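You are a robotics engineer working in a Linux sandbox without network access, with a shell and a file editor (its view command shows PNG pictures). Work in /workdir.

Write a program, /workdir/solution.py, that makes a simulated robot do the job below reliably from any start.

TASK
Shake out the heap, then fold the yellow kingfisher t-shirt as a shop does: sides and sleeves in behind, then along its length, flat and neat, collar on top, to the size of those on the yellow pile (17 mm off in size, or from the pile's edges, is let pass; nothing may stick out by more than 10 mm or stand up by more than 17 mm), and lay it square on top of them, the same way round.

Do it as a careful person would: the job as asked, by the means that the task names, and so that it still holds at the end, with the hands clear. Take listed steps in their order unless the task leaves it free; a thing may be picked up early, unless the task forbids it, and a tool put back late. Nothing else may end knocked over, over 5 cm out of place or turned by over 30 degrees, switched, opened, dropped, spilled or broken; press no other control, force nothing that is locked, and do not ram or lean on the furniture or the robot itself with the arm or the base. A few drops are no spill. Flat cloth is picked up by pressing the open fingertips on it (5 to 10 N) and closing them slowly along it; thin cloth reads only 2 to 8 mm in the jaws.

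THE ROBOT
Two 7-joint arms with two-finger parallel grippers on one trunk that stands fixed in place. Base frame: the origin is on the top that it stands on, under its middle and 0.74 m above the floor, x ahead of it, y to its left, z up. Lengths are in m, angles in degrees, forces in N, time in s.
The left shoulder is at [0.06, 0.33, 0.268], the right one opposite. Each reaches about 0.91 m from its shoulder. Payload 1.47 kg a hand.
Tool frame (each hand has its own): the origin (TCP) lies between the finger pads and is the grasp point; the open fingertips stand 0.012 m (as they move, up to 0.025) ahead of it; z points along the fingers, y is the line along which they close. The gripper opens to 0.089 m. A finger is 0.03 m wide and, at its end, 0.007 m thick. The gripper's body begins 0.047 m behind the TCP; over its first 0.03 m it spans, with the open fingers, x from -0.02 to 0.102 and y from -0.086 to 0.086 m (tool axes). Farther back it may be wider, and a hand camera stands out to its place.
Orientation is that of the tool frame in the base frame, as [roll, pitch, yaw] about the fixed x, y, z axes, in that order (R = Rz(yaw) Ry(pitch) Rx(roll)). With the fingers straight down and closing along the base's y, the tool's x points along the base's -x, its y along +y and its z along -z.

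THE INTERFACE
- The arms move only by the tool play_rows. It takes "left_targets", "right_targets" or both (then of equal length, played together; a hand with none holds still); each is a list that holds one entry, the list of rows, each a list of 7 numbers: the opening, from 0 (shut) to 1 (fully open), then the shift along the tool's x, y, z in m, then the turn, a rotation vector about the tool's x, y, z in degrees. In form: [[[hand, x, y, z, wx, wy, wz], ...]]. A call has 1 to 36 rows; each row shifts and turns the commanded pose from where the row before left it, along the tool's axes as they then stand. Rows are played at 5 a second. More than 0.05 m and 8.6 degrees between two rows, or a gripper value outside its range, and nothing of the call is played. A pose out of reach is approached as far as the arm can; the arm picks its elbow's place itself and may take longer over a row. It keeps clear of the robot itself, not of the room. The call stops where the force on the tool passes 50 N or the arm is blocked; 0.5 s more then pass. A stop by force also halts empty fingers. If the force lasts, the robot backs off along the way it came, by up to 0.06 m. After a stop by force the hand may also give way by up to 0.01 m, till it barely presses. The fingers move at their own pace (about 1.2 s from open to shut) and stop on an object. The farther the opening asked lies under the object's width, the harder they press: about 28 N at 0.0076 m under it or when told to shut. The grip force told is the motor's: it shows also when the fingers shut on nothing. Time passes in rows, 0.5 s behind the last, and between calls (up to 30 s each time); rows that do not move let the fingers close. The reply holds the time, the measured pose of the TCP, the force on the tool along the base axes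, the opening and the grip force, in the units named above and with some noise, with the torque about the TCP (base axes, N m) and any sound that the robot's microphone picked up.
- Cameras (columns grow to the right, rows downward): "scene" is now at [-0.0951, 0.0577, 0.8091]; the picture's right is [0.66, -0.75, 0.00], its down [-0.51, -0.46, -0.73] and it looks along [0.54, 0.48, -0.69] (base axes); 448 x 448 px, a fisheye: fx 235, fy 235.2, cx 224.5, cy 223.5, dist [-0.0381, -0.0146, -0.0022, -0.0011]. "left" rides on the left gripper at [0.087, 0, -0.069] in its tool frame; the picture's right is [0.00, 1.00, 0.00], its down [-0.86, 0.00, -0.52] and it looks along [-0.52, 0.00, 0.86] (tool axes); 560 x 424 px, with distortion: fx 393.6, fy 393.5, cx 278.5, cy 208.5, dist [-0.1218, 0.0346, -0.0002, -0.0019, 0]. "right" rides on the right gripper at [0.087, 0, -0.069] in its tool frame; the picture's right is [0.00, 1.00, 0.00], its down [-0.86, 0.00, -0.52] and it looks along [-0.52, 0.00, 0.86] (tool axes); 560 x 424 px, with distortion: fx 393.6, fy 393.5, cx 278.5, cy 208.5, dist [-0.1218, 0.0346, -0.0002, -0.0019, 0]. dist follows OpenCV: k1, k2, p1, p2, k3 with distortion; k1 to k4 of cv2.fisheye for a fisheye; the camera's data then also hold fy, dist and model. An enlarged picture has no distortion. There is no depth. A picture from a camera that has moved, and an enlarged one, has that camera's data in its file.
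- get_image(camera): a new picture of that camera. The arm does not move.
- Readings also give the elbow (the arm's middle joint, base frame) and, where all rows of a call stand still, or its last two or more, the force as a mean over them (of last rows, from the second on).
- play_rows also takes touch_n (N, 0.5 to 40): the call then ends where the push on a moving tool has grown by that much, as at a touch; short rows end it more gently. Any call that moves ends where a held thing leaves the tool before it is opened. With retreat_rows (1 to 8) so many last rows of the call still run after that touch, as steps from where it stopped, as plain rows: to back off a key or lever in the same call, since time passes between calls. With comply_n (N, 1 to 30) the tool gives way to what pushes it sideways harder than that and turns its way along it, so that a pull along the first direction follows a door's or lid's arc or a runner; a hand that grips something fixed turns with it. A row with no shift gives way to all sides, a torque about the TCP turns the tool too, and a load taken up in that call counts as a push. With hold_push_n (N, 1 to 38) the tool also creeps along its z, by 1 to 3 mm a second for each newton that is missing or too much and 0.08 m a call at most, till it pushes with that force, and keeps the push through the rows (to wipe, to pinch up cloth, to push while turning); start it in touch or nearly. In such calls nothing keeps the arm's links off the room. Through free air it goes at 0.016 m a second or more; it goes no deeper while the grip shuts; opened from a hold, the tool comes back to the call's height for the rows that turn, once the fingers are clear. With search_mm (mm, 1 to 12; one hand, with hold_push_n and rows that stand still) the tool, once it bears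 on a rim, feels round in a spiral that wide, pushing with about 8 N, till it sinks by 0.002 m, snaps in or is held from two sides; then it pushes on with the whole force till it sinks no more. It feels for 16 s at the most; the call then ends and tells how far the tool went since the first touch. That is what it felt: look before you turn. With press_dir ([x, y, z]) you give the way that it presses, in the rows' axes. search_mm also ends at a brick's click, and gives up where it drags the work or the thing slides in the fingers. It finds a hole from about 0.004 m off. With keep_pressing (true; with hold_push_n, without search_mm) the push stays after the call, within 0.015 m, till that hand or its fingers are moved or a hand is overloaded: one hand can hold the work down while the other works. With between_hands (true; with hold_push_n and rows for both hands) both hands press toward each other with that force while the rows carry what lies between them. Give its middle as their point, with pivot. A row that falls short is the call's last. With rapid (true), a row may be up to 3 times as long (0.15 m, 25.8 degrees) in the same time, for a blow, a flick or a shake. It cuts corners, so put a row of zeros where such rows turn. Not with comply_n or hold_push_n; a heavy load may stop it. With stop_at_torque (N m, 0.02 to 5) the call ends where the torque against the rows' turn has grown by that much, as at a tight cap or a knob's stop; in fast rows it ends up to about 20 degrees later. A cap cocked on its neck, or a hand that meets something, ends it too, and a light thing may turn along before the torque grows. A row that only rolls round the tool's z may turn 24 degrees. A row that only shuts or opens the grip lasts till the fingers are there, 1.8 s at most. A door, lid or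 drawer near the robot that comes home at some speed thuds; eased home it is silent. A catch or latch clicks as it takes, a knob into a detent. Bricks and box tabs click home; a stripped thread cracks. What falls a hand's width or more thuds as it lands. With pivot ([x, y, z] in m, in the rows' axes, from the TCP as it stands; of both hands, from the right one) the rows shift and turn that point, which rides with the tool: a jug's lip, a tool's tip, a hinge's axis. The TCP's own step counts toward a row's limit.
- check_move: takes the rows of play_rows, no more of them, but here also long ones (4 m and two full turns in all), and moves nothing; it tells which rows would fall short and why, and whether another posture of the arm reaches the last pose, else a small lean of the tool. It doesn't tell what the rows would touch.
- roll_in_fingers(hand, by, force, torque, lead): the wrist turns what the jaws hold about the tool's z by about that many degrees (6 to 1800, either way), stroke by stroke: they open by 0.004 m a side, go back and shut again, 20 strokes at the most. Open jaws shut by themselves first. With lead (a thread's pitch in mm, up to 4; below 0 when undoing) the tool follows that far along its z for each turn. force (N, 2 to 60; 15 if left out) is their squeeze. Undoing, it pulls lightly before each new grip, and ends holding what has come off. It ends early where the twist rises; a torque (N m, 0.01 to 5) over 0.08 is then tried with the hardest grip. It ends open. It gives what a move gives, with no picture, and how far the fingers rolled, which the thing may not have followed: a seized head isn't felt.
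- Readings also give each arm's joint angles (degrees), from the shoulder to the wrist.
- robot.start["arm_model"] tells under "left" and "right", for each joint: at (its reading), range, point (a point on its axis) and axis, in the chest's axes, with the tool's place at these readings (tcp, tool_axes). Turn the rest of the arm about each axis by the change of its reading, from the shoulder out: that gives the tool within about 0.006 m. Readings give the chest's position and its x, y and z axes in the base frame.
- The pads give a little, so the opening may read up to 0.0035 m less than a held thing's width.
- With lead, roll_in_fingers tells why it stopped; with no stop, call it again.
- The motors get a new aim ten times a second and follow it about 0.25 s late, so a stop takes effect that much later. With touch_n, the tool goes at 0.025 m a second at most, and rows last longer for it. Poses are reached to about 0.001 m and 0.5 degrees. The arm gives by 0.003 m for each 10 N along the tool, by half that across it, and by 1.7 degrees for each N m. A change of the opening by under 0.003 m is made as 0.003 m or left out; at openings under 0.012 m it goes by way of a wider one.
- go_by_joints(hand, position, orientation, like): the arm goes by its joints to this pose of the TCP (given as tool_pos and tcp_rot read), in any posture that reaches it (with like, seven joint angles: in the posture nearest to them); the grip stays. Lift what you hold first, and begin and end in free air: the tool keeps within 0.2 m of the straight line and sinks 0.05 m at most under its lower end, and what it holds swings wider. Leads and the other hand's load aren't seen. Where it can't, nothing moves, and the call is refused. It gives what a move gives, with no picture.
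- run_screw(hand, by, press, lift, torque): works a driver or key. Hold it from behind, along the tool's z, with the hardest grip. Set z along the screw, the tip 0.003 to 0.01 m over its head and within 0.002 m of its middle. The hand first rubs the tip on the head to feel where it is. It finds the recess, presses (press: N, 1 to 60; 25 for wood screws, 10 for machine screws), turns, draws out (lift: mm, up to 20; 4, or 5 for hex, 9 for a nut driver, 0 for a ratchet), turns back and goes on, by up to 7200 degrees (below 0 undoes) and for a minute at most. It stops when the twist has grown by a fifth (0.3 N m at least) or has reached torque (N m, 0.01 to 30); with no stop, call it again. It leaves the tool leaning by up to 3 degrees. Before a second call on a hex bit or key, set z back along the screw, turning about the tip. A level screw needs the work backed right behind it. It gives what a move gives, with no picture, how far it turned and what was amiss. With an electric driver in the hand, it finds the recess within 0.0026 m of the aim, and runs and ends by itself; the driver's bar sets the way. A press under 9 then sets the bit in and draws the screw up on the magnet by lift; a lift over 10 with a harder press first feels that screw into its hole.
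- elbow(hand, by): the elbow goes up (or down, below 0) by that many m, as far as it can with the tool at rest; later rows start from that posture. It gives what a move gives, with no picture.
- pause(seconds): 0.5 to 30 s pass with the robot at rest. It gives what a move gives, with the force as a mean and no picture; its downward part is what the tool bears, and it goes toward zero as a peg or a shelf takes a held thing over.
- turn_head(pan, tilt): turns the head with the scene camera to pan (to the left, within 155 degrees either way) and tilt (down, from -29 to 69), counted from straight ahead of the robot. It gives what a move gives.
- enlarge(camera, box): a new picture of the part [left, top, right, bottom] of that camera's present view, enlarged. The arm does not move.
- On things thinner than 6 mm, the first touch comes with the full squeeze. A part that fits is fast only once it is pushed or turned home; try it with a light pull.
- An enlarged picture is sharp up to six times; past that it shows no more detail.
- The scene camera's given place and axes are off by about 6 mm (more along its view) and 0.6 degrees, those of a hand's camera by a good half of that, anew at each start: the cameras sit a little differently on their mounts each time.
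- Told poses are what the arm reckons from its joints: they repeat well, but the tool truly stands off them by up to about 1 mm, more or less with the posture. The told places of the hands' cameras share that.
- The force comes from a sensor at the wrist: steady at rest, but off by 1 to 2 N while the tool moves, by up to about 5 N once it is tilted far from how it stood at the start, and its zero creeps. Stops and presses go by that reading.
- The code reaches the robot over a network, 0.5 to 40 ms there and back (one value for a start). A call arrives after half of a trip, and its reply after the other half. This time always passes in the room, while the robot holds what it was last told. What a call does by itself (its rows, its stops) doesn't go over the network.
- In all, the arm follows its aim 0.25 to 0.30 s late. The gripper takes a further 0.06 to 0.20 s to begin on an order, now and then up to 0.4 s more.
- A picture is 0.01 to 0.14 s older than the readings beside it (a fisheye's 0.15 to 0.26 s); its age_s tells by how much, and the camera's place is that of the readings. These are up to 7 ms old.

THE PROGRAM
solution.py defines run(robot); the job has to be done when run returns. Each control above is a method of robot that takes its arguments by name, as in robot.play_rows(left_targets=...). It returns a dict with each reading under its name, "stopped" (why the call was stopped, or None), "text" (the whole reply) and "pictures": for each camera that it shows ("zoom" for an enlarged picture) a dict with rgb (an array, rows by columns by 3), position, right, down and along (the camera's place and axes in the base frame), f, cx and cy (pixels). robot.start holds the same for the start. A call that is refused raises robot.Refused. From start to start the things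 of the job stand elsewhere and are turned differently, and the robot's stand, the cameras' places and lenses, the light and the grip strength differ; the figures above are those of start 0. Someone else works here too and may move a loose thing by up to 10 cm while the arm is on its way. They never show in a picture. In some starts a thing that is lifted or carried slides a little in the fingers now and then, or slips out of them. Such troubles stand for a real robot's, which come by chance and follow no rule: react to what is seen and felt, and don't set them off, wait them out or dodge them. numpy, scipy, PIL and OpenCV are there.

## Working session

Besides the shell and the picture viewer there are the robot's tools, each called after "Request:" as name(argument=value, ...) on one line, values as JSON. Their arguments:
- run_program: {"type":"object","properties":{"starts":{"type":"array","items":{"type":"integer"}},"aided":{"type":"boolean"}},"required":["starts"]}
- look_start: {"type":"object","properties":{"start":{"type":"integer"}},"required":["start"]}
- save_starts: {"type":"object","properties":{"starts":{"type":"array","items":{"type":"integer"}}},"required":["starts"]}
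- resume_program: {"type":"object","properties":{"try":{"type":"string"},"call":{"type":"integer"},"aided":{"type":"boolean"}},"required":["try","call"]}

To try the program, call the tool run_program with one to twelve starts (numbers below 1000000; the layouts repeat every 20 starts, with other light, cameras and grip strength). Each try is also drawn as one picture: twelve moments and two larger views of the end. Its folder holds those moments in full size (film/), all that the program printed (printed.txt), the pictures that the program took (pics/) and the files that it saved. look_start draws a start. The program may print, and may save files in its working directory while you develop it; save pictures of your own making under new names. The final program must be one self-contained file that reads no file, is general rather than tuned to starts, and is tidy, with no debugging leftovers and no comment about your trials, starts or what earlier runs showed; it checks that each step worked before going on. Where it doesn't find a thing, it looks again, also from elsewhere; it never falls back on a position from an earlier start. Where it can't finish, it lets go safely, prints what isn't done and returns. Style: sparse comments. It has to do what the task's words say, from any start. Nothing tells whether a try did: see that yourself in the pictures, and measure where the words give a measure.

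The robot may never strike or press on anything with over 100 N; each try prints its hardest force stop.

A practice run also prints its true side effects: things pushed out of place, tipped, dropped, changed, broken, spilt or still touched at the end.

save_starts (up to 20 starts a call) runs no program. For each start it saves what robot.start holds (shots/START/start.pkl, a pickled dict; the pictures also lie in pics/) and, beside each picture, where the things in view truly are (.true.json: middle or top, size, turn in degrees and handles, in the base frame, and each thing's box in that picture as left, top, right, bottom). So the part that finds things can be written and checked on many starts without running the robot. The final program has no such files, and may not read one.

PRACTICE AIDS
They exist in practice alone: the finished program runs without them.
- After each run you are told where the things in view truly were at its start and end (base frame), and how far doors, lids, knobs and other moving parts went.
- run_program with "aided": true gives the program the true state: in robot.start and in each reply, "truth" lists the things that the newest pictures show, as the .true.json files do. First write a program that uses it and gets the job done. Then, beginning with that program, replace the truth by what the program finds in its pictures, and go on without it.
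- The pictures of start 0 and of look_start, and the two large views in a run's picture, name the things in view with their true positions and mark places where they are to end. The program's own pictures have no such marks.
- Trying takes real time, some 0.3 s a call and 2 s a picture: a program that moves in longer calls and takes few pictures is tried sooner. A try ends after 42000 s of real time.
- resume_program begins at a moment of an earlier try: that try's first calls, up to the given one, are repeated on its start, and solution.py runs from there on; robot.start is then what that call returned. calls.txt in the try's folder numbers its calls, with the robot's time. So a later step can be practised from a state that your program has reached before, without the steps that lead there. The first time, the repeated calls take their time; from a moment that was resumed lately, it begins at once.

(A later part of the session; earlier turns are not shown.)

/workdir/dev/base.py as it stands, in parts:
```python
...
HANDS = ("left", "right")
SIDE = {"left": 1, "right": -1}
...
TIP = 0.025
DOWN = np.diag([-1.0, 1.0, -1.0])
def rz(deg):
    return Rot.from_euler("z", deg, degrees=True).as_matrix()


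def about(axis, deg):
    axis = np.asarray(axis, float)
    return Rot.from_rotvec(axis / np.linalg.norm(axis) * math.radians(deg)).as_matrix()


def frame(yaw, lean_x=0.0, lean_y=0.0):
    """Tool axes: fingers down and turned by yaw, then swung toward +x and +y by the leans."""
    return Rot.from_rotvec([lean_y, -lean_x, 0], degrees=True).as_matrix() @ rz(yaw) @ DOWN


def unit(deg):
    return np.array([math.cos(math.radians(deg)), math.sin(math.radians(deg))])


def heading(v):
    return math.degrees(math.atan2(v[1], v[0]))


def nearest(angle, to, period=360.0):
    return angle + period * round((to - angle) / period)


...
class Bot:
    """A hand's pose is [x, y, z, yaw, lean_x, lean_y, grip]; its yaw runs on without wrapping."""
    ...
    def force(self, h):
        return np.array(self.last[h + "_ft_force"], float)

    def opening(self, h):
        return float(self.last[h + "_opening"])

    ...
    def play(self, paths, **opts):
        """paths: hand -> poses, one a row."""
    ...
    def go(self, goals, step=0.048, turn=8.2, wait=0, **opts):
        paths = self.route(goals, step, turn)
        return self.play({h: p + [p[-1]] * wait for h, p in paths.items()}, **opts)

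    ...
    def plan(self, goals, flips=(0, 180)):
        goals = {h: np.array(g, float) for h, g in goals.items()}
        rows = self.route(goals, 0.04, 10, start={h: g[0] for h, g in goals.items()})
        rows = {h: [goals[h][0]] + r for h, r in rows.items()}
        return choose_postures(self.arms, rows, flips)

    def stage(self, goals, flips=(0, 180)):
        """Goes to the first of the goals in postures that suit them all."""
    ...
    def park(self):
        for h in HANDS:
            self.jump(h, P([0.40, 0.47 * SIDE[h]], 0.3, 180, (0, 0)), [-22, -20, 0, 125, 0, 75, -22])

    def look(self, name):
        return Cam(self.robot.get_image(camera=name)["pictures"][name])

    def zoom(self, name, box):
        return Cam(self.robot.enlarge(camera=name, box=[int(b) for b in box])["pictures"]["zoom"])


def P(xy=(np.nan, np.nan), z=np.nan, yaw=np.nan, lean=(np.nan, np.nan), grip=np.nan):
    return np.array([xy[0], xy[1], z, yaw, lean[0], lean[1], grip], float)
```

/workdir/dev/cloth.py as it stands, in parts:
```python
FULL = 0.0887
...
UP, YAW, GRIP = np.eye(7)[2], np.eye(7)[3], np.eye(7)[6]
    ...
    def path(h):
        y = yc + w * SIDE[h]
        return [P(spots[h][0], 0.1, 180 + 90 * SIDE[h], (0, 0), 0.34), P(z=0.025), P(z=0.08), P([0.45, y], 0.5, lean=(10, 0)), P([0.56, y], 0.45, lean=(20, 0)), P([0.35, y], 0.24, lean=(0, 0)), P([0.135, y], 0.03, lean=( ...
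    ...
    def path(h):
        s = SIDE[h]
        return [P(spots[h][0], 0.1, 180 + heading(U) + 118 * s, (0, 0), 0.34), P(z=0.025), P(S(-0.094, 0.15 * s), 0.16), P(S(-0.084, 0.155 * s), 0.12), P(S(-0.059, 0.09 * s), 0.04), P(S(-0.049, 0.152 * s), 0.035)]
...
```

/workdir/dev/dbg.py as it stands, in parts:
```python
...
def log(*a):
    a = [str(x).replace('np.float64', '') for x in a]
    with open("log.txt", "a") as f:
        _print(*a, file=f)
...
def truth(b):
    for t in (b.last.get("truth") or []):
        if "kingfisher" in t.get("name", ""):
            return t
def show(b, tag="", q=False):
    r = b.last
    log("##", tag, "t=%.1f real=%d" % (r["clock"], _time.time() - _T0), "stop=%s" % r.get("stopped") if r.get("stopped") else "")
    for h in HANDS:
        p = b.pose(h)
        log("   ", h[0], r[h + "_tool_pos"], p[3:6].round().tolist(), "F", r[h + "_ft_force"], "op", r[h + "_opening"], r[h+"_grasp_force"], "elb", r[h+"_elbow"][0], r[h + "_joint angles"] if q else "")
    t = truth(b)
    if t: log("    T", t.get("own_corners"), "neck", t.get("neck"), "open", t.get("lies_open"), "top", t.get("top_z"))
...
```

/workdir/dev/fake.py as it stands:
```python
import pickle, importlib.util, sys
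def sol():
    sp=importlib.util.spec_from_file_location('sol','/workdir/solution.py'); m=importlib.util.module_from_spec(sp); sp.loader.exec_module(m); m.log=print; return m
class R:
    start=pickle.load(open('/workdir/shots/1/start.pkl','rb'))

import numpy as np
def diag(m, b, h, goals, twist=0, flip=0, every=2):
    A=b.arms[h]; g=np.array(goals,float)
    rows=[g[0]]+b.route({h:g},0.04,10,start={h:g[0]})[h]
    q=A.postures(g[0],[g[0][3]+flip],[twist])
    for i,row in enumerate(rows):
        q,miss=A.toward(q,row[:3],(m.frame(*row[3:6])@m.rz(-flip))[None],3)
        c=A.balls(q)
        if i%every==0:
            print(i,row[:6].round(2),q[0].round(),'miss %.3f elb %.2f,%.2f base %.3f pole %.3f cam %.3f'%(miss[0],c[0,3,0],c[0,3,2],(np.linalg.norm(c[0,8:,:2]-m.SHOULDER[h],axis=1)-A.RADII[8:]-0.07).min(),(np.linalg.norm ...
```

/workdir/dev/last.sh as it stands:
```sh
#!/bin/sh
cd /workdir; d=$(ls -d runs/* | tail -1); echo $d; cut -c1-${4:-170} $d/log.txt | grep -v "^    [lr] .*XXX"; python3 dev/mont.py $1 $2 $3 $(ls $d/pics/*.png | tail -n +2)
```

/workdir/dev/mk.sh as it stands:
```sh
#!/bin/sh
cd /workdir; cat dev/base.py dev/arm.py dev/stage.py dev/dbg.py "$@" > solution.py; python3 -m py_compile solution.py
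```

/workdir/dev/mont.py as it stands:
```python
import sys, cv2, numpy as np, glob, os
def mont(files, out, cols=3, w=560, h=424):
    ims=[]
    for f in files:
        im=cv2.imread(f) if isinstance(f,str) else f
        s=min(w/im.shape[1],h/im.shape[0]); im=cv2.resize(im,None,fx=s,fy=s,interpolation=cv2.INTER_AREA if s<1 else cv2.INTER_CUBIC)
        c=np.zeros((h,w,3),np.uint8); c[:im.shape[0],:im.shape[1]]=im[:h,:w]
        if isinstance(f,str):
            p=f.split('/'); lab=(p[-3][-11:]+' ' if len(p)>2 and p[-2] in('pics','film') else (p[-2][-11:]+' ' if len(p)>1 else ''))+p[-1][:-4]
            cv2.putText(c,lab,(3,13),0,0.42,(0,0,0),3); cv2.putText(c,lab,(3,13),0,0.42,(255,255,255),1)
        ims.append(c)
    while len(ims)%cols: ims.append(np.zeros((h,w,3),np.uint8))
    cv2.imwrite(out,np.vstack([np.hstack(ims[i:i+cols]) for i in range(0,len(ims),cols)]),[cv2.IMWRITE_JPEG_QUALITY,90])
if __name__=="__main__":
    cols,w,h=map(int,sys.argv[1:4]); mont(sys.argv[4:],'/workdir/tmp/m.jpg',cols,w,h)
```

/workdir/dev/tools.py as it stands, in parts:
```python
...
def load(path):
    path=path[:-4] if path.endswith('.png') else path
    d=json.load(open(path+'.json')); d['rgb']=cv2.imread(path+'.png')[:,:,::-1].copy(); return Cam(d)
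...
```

```bash
cd /workdir && cat > dev/e17.py <<'E'

def pile_truth(b):
    t = max((t for t in b.last["truth"] if t["name"].startswith("folded")), key=lambda t: t["centre"][2])
    return np.array(t["centre"][:2]), t["yaw"] - 90

PSI = {"left": 0, "right": 40}

def pose_of(r, tip, yaw, w=0.0):
    d = r[:, 2]
    lean = d[:2] / max(np.hypot(d[0], d[1]), 1e-9) * math.degrees(math.acos(np.clip(-d[2], -1, 1)))
    return np.r_[tip - TIP * d, nearest(heading(-((frame(0, *lean) @ DOWN).T @ r[:, 0])), yaw), lean, w / FULL]

def end_hold(h, mid, z, axis, half, roll, w=0.0):
    s, psi = SIDE[h], PSI[h]
    r = rz(axis) @ about([0, 1, 0], -roll) @ about([1, 0, 0], psi) @ frame(270)
    tip = np.r_[mid + s * half * unit(axis + 90), z]
    if psi:
        tip = tip + 0.013 * r[:, 0]
    return pose_of(r, tip, 270 + axis, w)

def carry_paths(M, a0, half, R, C, a1, top=0.054, end_roll=-25):
    U, A = unit(a0), unit(a1)
    near = C - 0.1145 * A
    high = top + R + 0.05
    lift = [(M, 0.002, a0, 3), (M, 0.03, a0, 0), (M + 0.04 * U, 0.11, a0, 0), (M + 0.10 * U, 0.19, a0, 0), (M + 0.14 * U, high - 0.05, a0, 0), (M + 0.12 * U, high, a0, 0)]
    over = [(near - 0.008 * A, high, a1, -12)]
    lay = []
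    for t in np.arange(0, 17) / 16:
        th = t * math.pi / 2
        lay.append((near + A * (-0.008 + (R + 0.008) * math.sin(th) ** 1.25), top + 0.02 + (R - 0.02) * max(math.cos(th), 0) ** 1.25, a1, -12 + (end_roll + 12) * t))
    f = lambda seq: {h: [end_hold(h, m, z, a, half, t) for m, z, a, t in seq] for h in HANDS}
    return f(lift), f(over), f(lay)
E
cat > tmp/t1.py <<'E'
import sys; sys.path.insert(0,'/workdir/dev')
import fake, numpy as np
m=fake.sol(); b=m.Bot(fake.R)
np.set_printoptions(precision=3,suppress=True,linewidth=200)
for psi in (30,40,50,60):
 m.PSI["right"]=psi
 for es in (0,-15,-30):
  out=[]
  for C,a1 in (((0.368,0.393),-4),((0.37,0.43),14),((0.37,0.43),-9),((0.33,0.39),14),((0.33,0.39),-9)):
    l,o,y=m.carry_paths(np.array([0.355,-0.025]),0,0.07,0.212,np.array(C),a1,end_roll=es)
    g={h:l[h]+o[h]+y[h][::4] for h in m.HANDS}
    ch,room=b.plan(g,(0,))
    out.append([round(float(x),3) for x in [room]+[b.plan({h:g[h]},(0,))[1] for h in m.HANDS]])
  print(psi,es,out)
import json,glob
for i in range(20):
    t=json.load(open(glob.glob('/workdir/shots/%d/pics/*scene.true.json'%i)[0]))['things']
    p=[x for x in t if x['name'].startswith('folded')]
    p=max(p,key=lambda x:x['centre'][2]) if p else None
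    print(i,p and (p['centre'],p['yaw']),end='; ')
E
dev/mk.sh dev/cloth.py dev/e17.py; python3 tmp/t1.py
```

```text
30 0 [[0.025, 0.03, 0.046], [-0.291, 0.022, -0.291], [0.025, 0.046, 0.046], [0.021, 0.021, 0.046], [0.021, 0.021, 0.046]]
30 -15 [[0.025, 0.056, 0.046], [-0.895, 0.039, -0.895], [0.025, 0.046, 0.046], [-0.126, 0.021, -0.126], [0.025, 0.03, 0.046]]
30 -30 [[0.002, 0.06, 0.002], [-1.296, 0.047, -1.3], [-0.034, 0.046, -0.034], [-0.708, 0.03, -0.708], [0.025, 0.033, 0.046]]
40 0 [[0.03, 0.03, 0.038], [-0.012, 0.022, -0.012], [0.039, 0.046, 0.039], [0.021, 0.021, 0.038], [0.021, 0.021, 0.024]]
40 -15 [[0.038, 0.056, 0.038], [-0.471, 0.039, -0.471], [0.038, 0.046, 0.038], [0.021, 0.021, 0.028], [0.03, 0.03, 0.038]]
40 -30 [[0.038, 0.06, 0.038], [-0.938, 0.047, -0.938], [0.038, 0.046, 0.038], [-0.273, 0.03, -0.273], [0.033, 0.033, 0.038]]
50 0 [[0.02, 0.03, 0.018], [0.017, 0.022, 0.017], [0.02, 0.046, 0.02], [0.017, 0.021, 0.017], [0.015, 0.021, 0.015]]
50 -15 [[0.017, 0.056, 0.017], [-0.173, 0.039, -0.173], [0.02, 0.046, 0.018], [0.017, 0.021, 0.017], [0.015, 0.03, 0.015]]
50 -30 [[0.017, 0.06, 0.017], [-0.599, 0.047, -0.597], [0.02, 0.046, 0.018], [-0.048, 0.03, -0.048], [0.015, 0.033, 0.015]]
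60 0 [[0.009, 0.03, 0.009], [0.009, 0.022, 0.009], [0.007, 0.046, 0.007], [0.009, 0.021, 0.009], [-0.0, 0.021, -0.0]]
60 -15 [[0.009, 0.056, 0.009], [-0.021, 0.039, -0.021], [0.007, 0.046, 0.007], [0.009, 0.021, 0.009], [-0.0, 0.03, -0.0]]
60 -30 [[0.009, 0.06, 0.009], [-0.319, 0.047, -0.319], [0.007, 0.046, 0.007], [0.009, 0.03, 0.009], [-0.0, 0.033, -0.0]]
0 ([0.368, 0.393, 0.043], 86.0); 1 ([0.341, 0.427, 0.043], 96.0); 2 ([0.366, 0.402, 0.043], 95.0); 3 ([0.34, 0.417, 0.043], 104.0); 4 ([0.34, 0.399, 0.043], 84.0); 5 ([0.339, 0.43, 0.043], 95.0); 6 ([0.358, 0.394, 0.043], 86.0); 7 ([0.362, 0.412, 0.043], 90.0); 8 ([0.351, 0.397, 0.043], 87.0); 9 ([0.334, 0.427, 0.043], 96.0); 10 ([0.334, 0.391, 0.043], 84.0); 11 ([0.334, 0.404, 0.043], 89.0); 12 ([0.358, 0.388, 0.043], 88.0); 13 ([0.338, 0.424, 0.043], 94.0); 14 ([0.337, 0.412, 0.043], 81.0); 15 ([0.354, 0.395, 0.043], 95.0); 16 ([0.35, 0.413, 0.043], 83.0); 17 ([0.337, 0.408, 0.043], 91.0); 18 ([0.335, 0.392, 0.043], 97.0); 19 ([0.339, 0.413, 0.043], 91.0); 
```

```bash
cd /workdir && cat >> dev/e17.py <<'E'

def pinch(b, hold, w):
    """hold(hand, gap, deeper, z) gives the pose."""
    todo = list(HANDS)
    for deeper in (0, 0.005, 0.011):
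        extra = dict.fromkeys(todo, 0.0)
        def pose(h, t, up=0.0):
            gap = (w + deeper) * (1 - t)
            return hold(h, gap, deeper, -0.001 - extra[h] + up + gap * 0.026)
        b.go({h: [pose(h, 0, 0.045), pose(h, 0, 0.024)] for h in todo})
        b.go({h: pose(h, 0, 0.002) for h in todo}, step=0.008); show(b, "pressed")
        for h in todo: b.look(h)
        extra = {h: np.clip((7 - b.force(h)[2]) / 2500, -0.012, 0.004) - 0.002 for h in todo}
        b.play({h: [pose(h, t) for t in np.r_[np.arange(0, 9) / 8, 1]] for h in todo}); show(b, "shut")
        todo = [h for h in todo if b.opening(h) < 0.001]
        if not todo:
            return True
        log("MISS", todo)
        b.go({h: b.pose(h) + 0.03 * UP for h in todo})
    return False

def views(b, C):
    b.go({"left": P(z=0.25, lean=(0, 0)), "right": P([0.4, 0.05], 0.25, lean=(0, 0))})
    b.park()
    h = "left"
    if b.plan({h: [P(C + [0.05, 0], 0.33, 180, (0, 0), 0.34)] * 2}, (0,))[1] > 0:
        b.stage({h: [P(C + [0.05, 0], 0.33, 180, (0, 0), 0.34)] * 2}, (0,)); b.look(h)
    b.stage({h: [P(C + [0, -0.22], 0.12, 270, (0, 80), 0.34)] * 2}, (0,)); b.look(h)

def run(robot):
    b = Bot(robot); show(b, "start", True)
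    C, a = pile_truth(b); top = 0.054
    a0 = -1.0; U = unit(a0); bite = 0.02
    F = np.array([0.338, -0.016]); M = F + bite * U; half = 0.068
    lift, over, lay = carry_paths(M, a0, half, 0.232 - bite, C, a, end_roll=-20)
    b.stage({h: [end_hold(h, F, 0.1, a0, half, 3, 0.04)] + lift[h] + over[h] + lay[h][::4] for h in HANDS}, (0,))
    assert pinch(b, lambda h, gap, deeper, z: end_hold(h, M + U * (deeper - gap / 2), z, a0, half, 3, gap), 0.04)
    b.go({h: lift[h][1:] for h in HANDS}, step=0.03); show(b, "lifted")
    b.zoom("scene", [134, 84, 314, 264])
    b.go(over, step=0.03, wait=2); show(b, "hang")
    b.zoom("scene", [84, 144, 224, 284])
    b.go({h: lay[h][0] for h in HANDS}, step=0.02)
    b.play({h: lay[h][1:] for h in HANDS}); show(b, "laid")
    b.zoom("scene", [84, 144, 224, 284])
    A = unit(a)
    b.play({h: [lay[h][-1] + np.r_[A * d, z, 0, 0, 0, g] for d, z, g in ((0.002, 0, 0.1), (0.004, 0.001, 0.2), (0.008, 0.004, 0.25), (0.012, 0.02, 0.25), (0.02, 0.04, 0.25), (0.02, 0.07, 0.25))] for h in HANDS}); show(b, "released")
    b.look("left")
    views(b, C); show(b, "end"); log(truth(b))
    b.park(); b.zoom("scene", [114, 174, 194, 254])
E
dev/mk.sh dev/cloth.py dev/e17.py
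```

```text
(no output)
```

Request:
resume_program(try="runs/019_start0", call=105, aided=true)

```text
start 0: the program ran to its end; ended at 248 s after 26 calls; force stops 0; side effects: none; picture: runs/021_start0/film.png
truly, at the start (base frame, m): yellow kingfisher t-shirt middle [0.281, 0.093, 0.032], its own corners (two of the hem, then the upper outer ends) [[0.285, 0.014, 0.001], [0.276, 0.086, 0.001], [0.379, 0.142, 0.001], [0.204, 0.038, 0.001]], the middle of its top edge [0.303, 0.177, 0.005], 21% lying open; folded yellow t-shirt middle [0.368, 0.393, 0.043], turned 86.0 degrees; folded yellow t-shirt middle [0.358, 0.394, 0.022], turned 84.0 degrees; shirt ware board middle [0.363, 0.389, 0.006], turned 85.0 degrees
truly, at the end (base frame, m): yellow kingfisher t-shirt middle [0.376, 0.385, 0.066], its own corners (two of the hem, then the upper outer ends) [[0.346, 0.272, 0.014], [0.314, 0.486, 0.057], [0.351, 0.384, 0.065], [0.282, 0.356, 0.058]], the middle of its top edge [0.25, 0.426, 0.05], 36% lying open; folded yellow t-shirt middle [0.368, 0.393, 0.043], turned 86.0 degrees; folded yellow t-shirt middle [0.358, 0.394, 0.022], turned 84.0 degrees; shirt ware board middle [0.363, 0.389, 0.006], turned 85.0 degrees
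```

```bash
cd /workdir && dev/last.sh 3 560 424 200 | grep -v "^    [lr] .* op 0.02"
```

```text
runs/021_start0
## start t=206.1 real=0 
    l [0.3999, 0.4694, 0.2996] [180.0, -0.0, -0.0] F [0.1, -0.2, 0.2] op 0.0303 0.1 elb 0.0049 [-21.5, -21.6, -0.6, 126.4, -0.3, 75.2, -22.0]
    r [0.4001, -0.4698, 0.3002] [180.0, 0.0, 0.0] F [0.3, -0.3, 0.0] op 0.0303 0.1 elb 0.0048 [-21.8, -21.7, -0.5, 126.5, -0.2, 75.2, -22.0]
    T [[0.539, -0.054, 0.008], [0.544, 0.018, 0.006], [0.446, -0.065, 0.014], [0.478, 0.003, 0.011]] neck [0.555, -0.021, 0.002] open 0.27 top 0.037
stage room 0.033 {'left': ([96.0, -11.0, -50.0, 143.0, -15.0, 42.0, 146.0], (0.0)), 'right': ([4.0, -20.0, 25.0, 160.0, 77.0, 42.0, -124.0], (0.0))}
## pressed t=215.1 real=19 
    l [0.3399, 0.0507, 0.0298] [269.0, 3.0, -0.0] F [0.8, 1.2, 7.7] op 0.0408 1.5 elb 0.097 
    r [0.338, -0.0891, 0.033] [270.0, 3.0, 40.0] F [-0.2, 0.6, 7.1] op 0.0411 1.1 elb 0.1269 
    T [[0.539, -0.053, 0.008], [0.542, 0.018, 0.007], [0.446, -0.065, 0.014], [0.478, 0.003, 0.011]] neck [0.555, -0.021, 0.002] open 0.27 top 0.038
## shut t=218.2 real=58 
    l [0.3579, 0.0483, 0.0318] [269.0, 3.0, -0.0] F [-4.1, -0.4, 15.1] op 0.0065 9.6 elb 0.0999 
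    r [0.3569, -0.0892, 0.0335] [270.0, 3.0, 40.0] F [-2.8, -0.4, 14.1] op 0.0027 27.9 elb 0.1401 
    T [[0.539, -0.054, 0.008], [0.542, 0.019, 0.006], [0.447, -0.065, 0.014], [0.478, 0.002, 0.011]] neck [0.556, -0.021, 0.002] open 0.26 top 0.037
## lifted t=221.3 real=91 
    l [0.4784, 0.05, 0.3407] [269.0, -0.0, -0.0] F [0.1, -0.5, -0.3] op 0.0048 5.3 elb 0.1119 
    r [0.4777, -0.0922, 0.3429] [269.0, 0.0, 40.0] F [0.3, 0.6, -0.5] op 0.0017 28.5 elb 0.0569 
    T [[0.459, -0.158, 0.128], [0.471, 0.059, 0.121], [0.49, -0.038, 0.17], [0.47, -0.051, 0.112]] neck [0.436, -0.001, 0.092] open 0.14 top 0.328
## hang t=225.5 real=166 
    l [0.2542, 0.4686, 0.3387] [266.0, -12.0, 1.0] F [0.2, -0.5, 0.0] op 0.0048 5.5 elb -0.0669 
    r [0.2477, 0.328, 0.3434] [261.0, -7.0, 41.0] F [0.2, 0.8, -0.4] op 0.0017 27.8 elb 0.1529 
    T [[0.239, 0.262, 0.126], [0.253, 0.482, 0.119], [0.272, 0.384, 0.167], [0.266, 0.358, 0.107]] neck [0.234, 0.424, 0.088] open 0.13 top 0.326
## laid t=230.5 real=305 
    l [0.4789, 0.4546, 0.098] [266.0, -20.0, 1.0] F [-0.2, -0.2, 0.4] op 0.0048 5.4 elb 0.163 
    r [0.4697, 0.3123, 0.1009] [259.0, -13.0, 42.0] F [0.3, 1.7, 0.1] op 0.0017 27.7 elb 0.2961 
    T [[0.346, 0.272, 0.014], [0.314, 0.485, 0.058], [0.351, 0.384, 0.064], [0.283, 0.356, 0.058]] neck [0.25, 0.426, 0.051] open 0.36 top 0.09
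## released t=232.2 real=339 
    T [[0.346, 0.272, 0.014], [0.314, 0.486, 0.057], [0.351, 0.384, 0.065], [0.282, 0.356, 0.058]] neck [0.25, 0.426, 0.05] open 0.36 top 0.091
stage room 0.100 {'left': ([-10.0, -22.0, 0.0, 122.0, 0.0, 80.0, -10.0], (0.0))}
stage room 0.042 {'left': ([76.0, 40.0, -25.0, 109.0, -29.0, 101.0, 150.0], (0.0))}
## end t=243.7 real=351 
    T [[0.346, 0.272, 0.014], [0.314, 0.486, 0.057], [0.351, 0.384, 0.065], [0.282, 0.356, 0.058]] neck [0.25, 0.426, 0.05] open 0.36 top 0.091
{'name': 'yellow kingfisher t-shirt', 'centre': [0.376, 0.385, 0.066], 'corners': [[0.483, 0.469, 0.068], [0.273, 0.507, 0.062], [0.261, 0.279, 0.036], [0.45, 0.279, 0.063]], 'top_z': 0.091, 'own_corn
```

View /workdir/tmp/m.jpg

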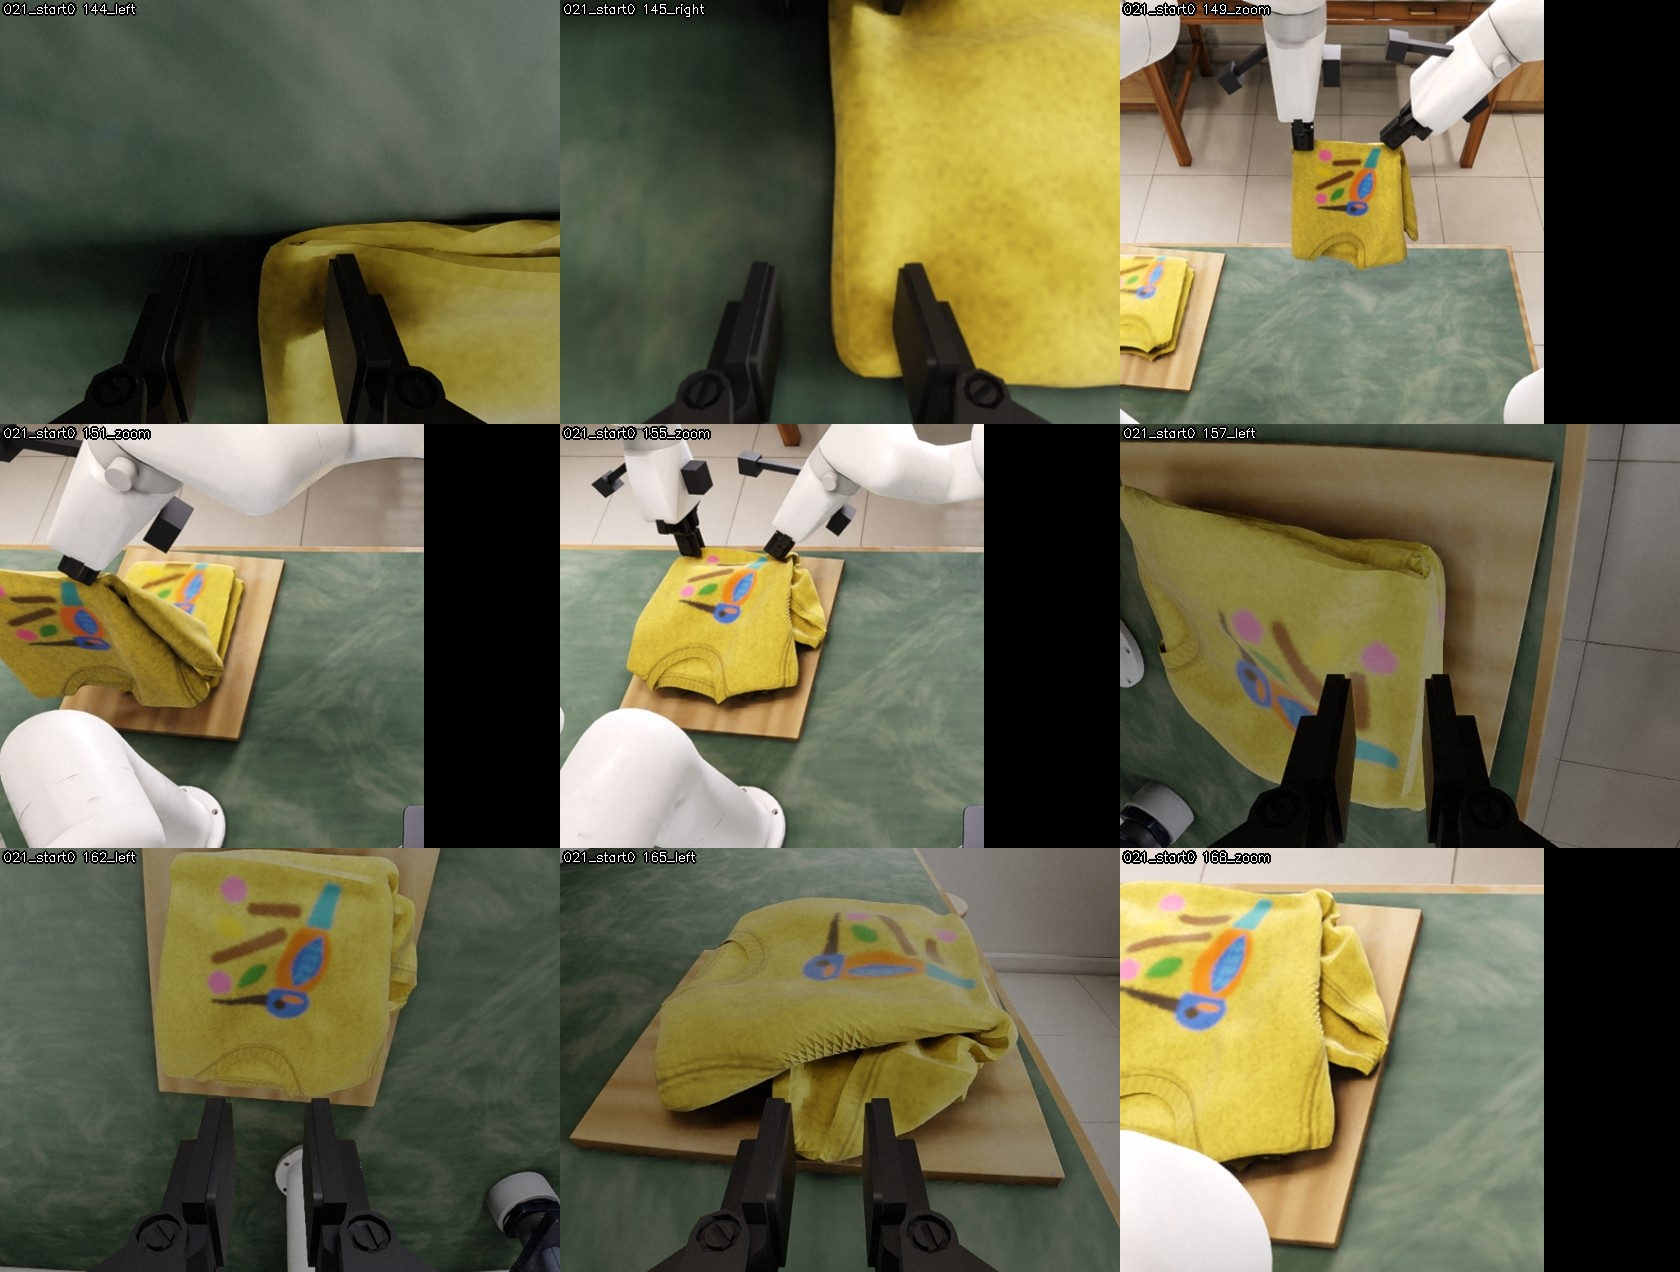

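```bash
cd /workdir
cat > dev/e18.py <<'E'

def pile_truth(b):
    t = max((t for t in b.last["truth"] if t["name"].startswith("folded")), key=lambda t: t["centre"][2])
    return np.array(t["centre"][:2]), t["yaw"] - 90

def pose_of(r, tip, yaw, w=0.0):
    d = r[:, 2]
    lean = d[:2] / max(np.hypot(d[0], d[1]), 1e-9) * math.degrees(math.acos(np.clip(-d[2], -1, 1)))
    return np.r_[tip - TIP * d, nearest(heading(-((frame(0, *lean) @ DOWN).T @ r[:, 0])), yaw), lean, w / FULL]

def corner_hold(h, tip, axis, gamma, turn, slope, w=0.0):
    s = SIDE[h]
    m = -unit(s * gamma)
    yaw = 180 + s * (gamma - 90)
    r = rz(axis) @ about([0, 1, 0], -turn) @ frame(yaw, *m * (90 - slope))
    return pose_of(r, tip, yaw + axis - s * turn * gamma / 90, w)

def carry_paths(M, a0, half, R, C, a1, gamma, hang, end, top=0.054, tilt=12):
    U, A = unit(a0), unit(a1)
    far = C + 0.1145 * A
    high = top + R + 0.045
    out = {}
    for h in HANDS:
        g, sl, en = gamma[h], hang[h], end[h]
        mix = lambda t: 90 - tilt + t * (sl - 90 + tilt)
        lift = [(M, 0.002, a0, 0, mix(0)), (M, 0.03, a0, 10, mix(0.25)), (M - 0.02 * U, 0.09, a0, 30, mix(0.55)), (M - 0.06 * U, 0.16, a0, 60, mix(0.85)), (M - 0.09 * U, high, a0, 85, sl)]
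        over = [(far, high, a1, 95, sl)]
        lay = []
        for t in np.arange(0, 13) / 12:
            th = t * math.pi / 2
            lay.append((far + A * (0.0 - (R + 0.002) * math.sin(th) ** 1.2), top + 0.018 + (R - 0.018) * max(math.cos(th), 0) ** 1.2, a1, 100 + 75 * t, sl + (en - sl) * t))
        f = lambda seq: [corner_hold(h, np.r_[m + SIDE[h] * half * unit(a + 90), z], a, g, t, s) for m, z, a, t, s in seq]
        out[h] = f(lift), f(over), f(lay)
    return out
E
cat > tmp/t1.py <<'E'
import sys; sys.path.insert(0,'/workdir/dev')
import fake, numpy as np, itertools
m=fake.sol(); b=m.Bot(fake.R)
piles=(((0.368,0.393),-4),((0.34,0.417),14),((0.337,0.412),-9),((0.334,0.391),-6),((0.341,0.43),6),((0.366,0.402),5))
for h in m.HANDS:
 for g in (45,60,75,90):
  res=[]
  for sl,en in itertools.product((-40,-20,0,20,40,60),(-30,-50,-70)):
    out=[]
    for C,a1 in piles:
        l,o,y=m.carry_paths(np.array([0.515,-0.015]),0,0.072,0.185,np.array(C),a1,dict.fromkeys(m.HANDS,g),dict.fromkeys(m.HANDS,sl),dict.fromkeys(m.HANDS,en))[h]
        ch,room=b.plan({h:l+o+y[::3]})
        out.append(room)
        if room<-0.03: break
    res.append((round(float(min(out)),3),len(out),sl,en,int(ch[h][1]),int(ch[h][0][2])))
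  print(h,g,sorted(res,key=lambda r:(-r[1],-r[0]))[:7],flush=True)
E
dev/mk.sh dev/cloth.py dev/e18.py; time python3 tmp/t1.py
```

```text
left 45 [(0.024, 6, -20, -30, 180, 0), (0.023, 6, 0, -30, 180, 0), (0.019, 6, 20, -30, 180, 0), (0.016, 6, -20, -50, 180, 0), (0.015, 6, -20, -70, 180, 0), (0.014, 6, -40, -30, 180, 0), (0.014, 6, -40, -50, 180, 0)]
left 60 [(-0.023, 6, 20, -70, 0, -50), (-0.041, 4, -20, -70, 0, 25), (-0.042, 4, 0, -70, 0, 25), (-0.03, 2, 40, -70, 0, 0), (-0.031, 1, 20, -50, 0, 25), (-0.034, 1, -20, -50, 0, 25), (-0.035, 1, 0, -50, 0, 25)]
left 75 [(-0.016, 6, 40, -30, 0, 50), (-0.022, 6, 40, -50, 0, 50), (-0.026, 6, 20, -70, 0, -50), (-0.028, 6, 40, -70, 0, 50), (-0.061, 2, 0, -70, 0, -25), (-0.044, 1, -20, -70, 0, 25), (-0.047, 1, 20, -50, 0, -50)]
left 90 [(-0.039, 3, 20, -30, 0, 50), (-0.041, 2, 40, -70, 0, 25), (-0.03, 1, 40, -50, 0, -50), (-0.036, 1, 20, -50, 0, 50), (-0.043, 1, 20, -70, 0, 50), (-0.045, 1, 40, -30, 0, 25), (-0.047, 1, 60, -30, 0, 0)]
right 45 [(0.04, 6, 40, -30, 0, 75), (0.04, 6, 40, -50, 0, 75), (0.04, 6, 40, -70, 0, 75), (0.033, 6, 20, -30, 0, 75), (0.033, 6, 20, -50, 0, 75), (0.033, 6, 20, -70, 0, 75), (0.023, 6, 0, -70, 0, 0)]
right 60 [(0.009, 6, 40, -30, 0, 75), (0.003, 6, 0, -70, 0, 0), (-0.015, 6, 20, -30, -180, -25), (-0.016, 6, 0, -30, 0, 0), (-0.017, 6, 0, -50, 0, 50), (-0.017, 6, 20, -70, 0, -25), (-0.018, 6, 40, -50, 0, 75)]
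right 75 [(0.015, 6, 0, -70, 0, 0), (-0.013, 6, 0, -50, 0, -25), (-0.015, 6, 20, -30, 0, 25), (-0.015, 6, 20, -70, 0, -25), (-0.016, 6, 40, -30, 0, 25), (-0.017, 6, 0, -30, 0, 25), (-0.017, 6, 20, -50, 0, -50)]
right 90 [(0.006, 6, 0, -70, 0, 0), (-0.008, 6, 40, -30, 0, 50), (-0.012, 6, 40, -50, 0, 50), (-0.017, 6, 20, -70, 0, -25), (-0.021, 6, 0, -50, 0, 0), (-0.024, 6, 20, -50, 0, -50), (-0.024, 6, 60, -30, 0, 25)]
real	0m22.882s
user	0m22.395s
sys	0m0.144s
```

```bash
cd /workdir && sed -n '/^def pinch/,/^def run/p' dev/e17.py | head -n -1 | sed 's/ + gap \* 0.026)/ + 0.003)/' >> dev/e18.py && cat >> dev/e18.py <<'E'
def run(robot):
    b = Bot(robot); show(b, "start", True)
    C, a = pile_truth(b); top = 0.054
    a0 = -1.0; U = unit(a0); V = unit(a0 + 90)
    half = 0.064; M = np.array([0.521, -0.025]); R = 0.521 - 0.338
    both = lambda v: dict.fromkeys(HANDS, v)
    paths = carry_paths(M, a0, half, R, C, a, both(45), {"left": 0, "right": 30}, both(-35), tilt=10)
    def hold(h, gap, deeper, z):
        m = -unit(a0 + SIDE[h] * 45)
        return corner_hold(h, np.r_[M + SIDE[h] * half * V + m * (deeper - gap / 2), z], a0, 45, 0, 80, gap) + flip[h]
    flip = both(0)
    goals = {h: [hold(h, 0.04, 0, 0.1)] + paths[h][0] + paths[h][1] + paths[h][2][::3] for h in HANDS}
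    b.stage(goals)
    flip = {h: YAW * 180 * round((b.pose(h)[3] - goals[h][0][3]) / 180) for h in HANDS}
    lift, over, lay = [{h: [p + flip[h] for p in paths[h][i]] for h in HANDS} for i in range(3)]
    assert pinch(b, hold, 0.04)
    for h in HANDS: b.look(h)
    b.go({h: lift[h][1:] for h in HANDS}, step=0.03); show(b, "lifted")
    b.zoom("scene", [134, 84, 314, 264])
    b.go(over, step=0.03, wait=2); show(b, "hang")
    b.zoom("scene", [84, 124, 224, 264])
    b.go({h: lay[h][0] for h in HANDS}, step=0.02)
    b.go({h: lay[h][1:] for h in HANDS}); show(b, "laid", True)
    b.zoom("scene", [84, 144, 224, 284])
    out = {h: -frame(*lay[h][-1][3:6])[:, 2] for h in HANDS}
    b.play({h: [lay[h][-1] + np.r_[out[h] * d, 0, 0, 0, g] for d, g in ((0, 0.1), (0.002, 0.18), (0.008, 0.2), (0.018, 0.2), (0.03, 0.2), (0.06, 0.2))] for h in HANDS}); show(b, "released")
    views(b, C); show(b, "end"); log(truth(b))
    b.park(); b.zoom("scene", [114, 174, 194, 254])
E
sed -i 's/P(C + \[0.05, 0\], 0.33, 180, (0, 0), 0.34)/P(C + [0.03, 0], 0.36, 180, (10, 0), 0.8)/g' dev/e18.py; dev/mk.sh dev/cloth.py dev/e18.py
```

```text
(no output)
```

Request:
resume_program(try="runs/019_start0", call=105, aided=true)

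```text
start 0: the program ran to its end; ended at 248 s after 27 calls; force stops 0; side effects: none; picture: runs/022_start0/film.png
truly, at the start (base frame, m): yellow kingfisher t-shirt middle [0.281, 0.093, 0.032], its own corners (two of the hem, then the upper outer ends) [[0.285, 0.014, 0.001], [0.276, 0.086, 0.001], [0.379, 0.142, 0.001], [0.204, 0.038, 0.001]], the middle of its top edge [0.303, 0.177, 0.005], 21% lying open; folded yellow t-shirt middle [0.368, 0.393, 0.043], turned 86.0 degrees; folded yellow t-shirt middle [0.358, 0.394, 0.022], turned 84.0 degrees; shirt ware board middle [0.363, 0.389, 0.006], turned 85.0 degrees
truly, at the end (base frame, m): yellow kingfisher t-shirt middle [0.396, 0.407, 0.072], its own corners (two of the hem, then the upper outer ends) [[0.281, 0.347, 0.079], [0.282, 0.434, 0.072], [0.4, 0.357, 0.072], [0.375, 0.412, 0.07]], the middle of its top edge [0.352, 0.461, 0.085], 26% lying open; folded yellow t-shirt middle [0.368, 0.393, 0.043], turned 86.0 degrees; folded yellow t-shirt middle [0.358, 0.394, 0.022], turned 84.0 degrees; shirt ware board middle [0.363, 0.389, 0.006], turned 85.0 degrees
```

```bash
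cd /workdir && dev/last.sh 4 480 364 200 | grep -v "^    [lr] .* op 0.0[12]"
```

```text
runs/022_start0
## start t=206.1 real=0 
    l [0.3999, 0.4694, 0.2996] [180.0, -0.0, -0.0] F [0.1, -0.2, 0.2] op 0.0303 0.1 elb 0.0049 [-21.5, -21.6, -0.6, 126.4, -0.3, 75.2, -22.0]
    r [0.4001, -0.4698, 0.3002] [180.0, 0.0, 0.0] F [0.3, -0.3, 0.0] op 0.0303 0.1 elb 0.0048 [-21.8, -21.7, -0.5, 126.5, -0.2, 75.2, -22.0]
    T [[0.539, -0.054, 0.008], [0.544, 0.018, 0.006], [0.446, -0.065, 0.014], [0.478, 0.003, 0.011]] neck [0.555, -0.021, 0.002] open 0.27 top 0.037
stage room -0.029 {'left': ([48.0, 26.0, -25.0, 101.0, 23.0, 60.0, 146.0], (180.00000000000003)), 'right': ([-22.0, 29.0, 50.0, 108.0, -15.0, 57.0, -11.0], (0.0))}
## pressed t=214.4 real=30 
    l [0.5392, 0.0557, 0.0293] [314.0, -7.0, -7.0] F [-0.1, 0.2, 1.9] op 0.0405 0.3 elb 0.223 
    r [0.5368, -0.1064, 0.0291] [224.0, -7.0, 7.0] F [0.0, 0.0, 1.9] op 0.0408 0.6 elb 0.2729 
    T [[0.539, -0.052, 0.006], [0.545, 0.017, 0.005], [0.447, -0.065, 0.014], [0.478, 0.003, 0.01]] neck [0.555, -0.021, 0.002] open 0.27 top 0.033
## shut t=216.9 real=96 
    l [0.528, 0.0426, 0.0309] [314.0, -7.0, -7.0] F [1.4, 1.6, 6.8] op 0.0065 10.2 elb 0.217 
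    r [0.525, -0.0922, 0.0314] [224.0, -7.0, 7.0] F [1.9, -1.1, 7.4] op 0.0037 27.9 elb 0.2687 
    T [[0.541, -0.052, 0.006], [0.545, 0.016, 0.005], [0.449, -0.065, 0.014], [0.48, 0.002, 0.01]] neck [0.557, -0.02, 0.002] open 0.26 top 0.033
## lifted t=220.1 real=159 
    l [0.4345, 0.0575, 0.2999] [271.0, -5.0, -45.0] F [0.0, -0.2, -0.3] op 0.0048 28.1 elb 0.056 
    r [0.4191, -0.1011, 0.2989] [254.0, 29.0, 39.0] F [-0.1, -0.2, -0.2] op 0.0037 28.2 elb 0.0182 
    T [[0.476, -0.076, 0.27], [0.447, 0.01, 0.29], [0.469, -0.041, 0.161], [0.44, 0.002, 0.21]] neck [0.458, 0.049, 0.238] open 0.12 top 0.298
## hang t=223.8 real=229 
    l [0.4839, 0.4669, 0.2992] [264.0, 1.0, -45.0] F [0.0, -0.1, 0.0] op 0.0048 27.7 elb 0.167 
    r [0.4625, 0.3077, 0.2953] [255.0, 40.0, 39.0] F [-0.2, -0.9, -0.7] op 0.0037 28.5 elb 0.1228 
    T [[0.522, 0.336, 0.27], [0.495, 0.418, 0.29], [0.512, 0.367, 0.158], [0.488, 0.41, 0.209]] neck [0.506, 0.459, 0.24] open 0.12 top 0.298
## laid t=228.2 real=328 
    l [0.29, 0.4783, 0.0886] [223.0, 32.0, -40.0] F [0.1, -0.1, 0.5] op 0.0048 27.7 elb 0.0561 [-4.6, -5.0, -61.4, 155.1, 45.6, 64.3, -56.3]
    r [0.2788, 0.3204, 0.0885] [309.0, 37.0, 36.0] F [-0.3, -0.8, -0.2] op 0.0031 27.2 elb -0.015 [-63.1, -52.6, 125.2, 107.1, -42.7, -7.6, 7.1]
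    T [[0.302, 0.331, 0.087], [0.293, 0.433, 0.081], [0.399, 0.358, 0.072], [0.375, 0.413, 0.069]] neck [0.349, 0.462, 0.087] open 0.24 top 0.117
## released t=229.9 real=363 
    T [[0.281, 0.347, 0.079], [0.282, 0.434, 0.072], [0.4, 0.357, 0.072], [0.375, 0.412, 0.07]] neck [0.352, 0.461, 0.085] open 0.26 top 0.116
stage room 0.062 {'left': ([-12.0, -34.0, 0.0, 129.0, 2.0, 76.0, -12.0], (0.0))}
stage room 0.042 {'left': ([76.0, 40.0, -25.0, 109.0, -29.0, 101.0, 150.0], (0.0))}
## end t=243.2 real=381 
    T [[0.281, 0.347, 0.079], [0.282, 0.434, 0.072], [0.4, 0.357, 0.072], [0.375, 0.412, 0.07]] neck [0.352, 0.461, 0.085] open 0.26 top 0.116
{'name': 'yellow kingfisher t-shirt', 'centre': [0.396, 0.407, 0.072], 'corners': [[0.488, 0.327, 0.069], [0.463, 0.493, 0.063], [0.282, 0.482, 0.072], [0.279, 0.31, 0.064]], 'top_z': 0.116, 'own_corn
```

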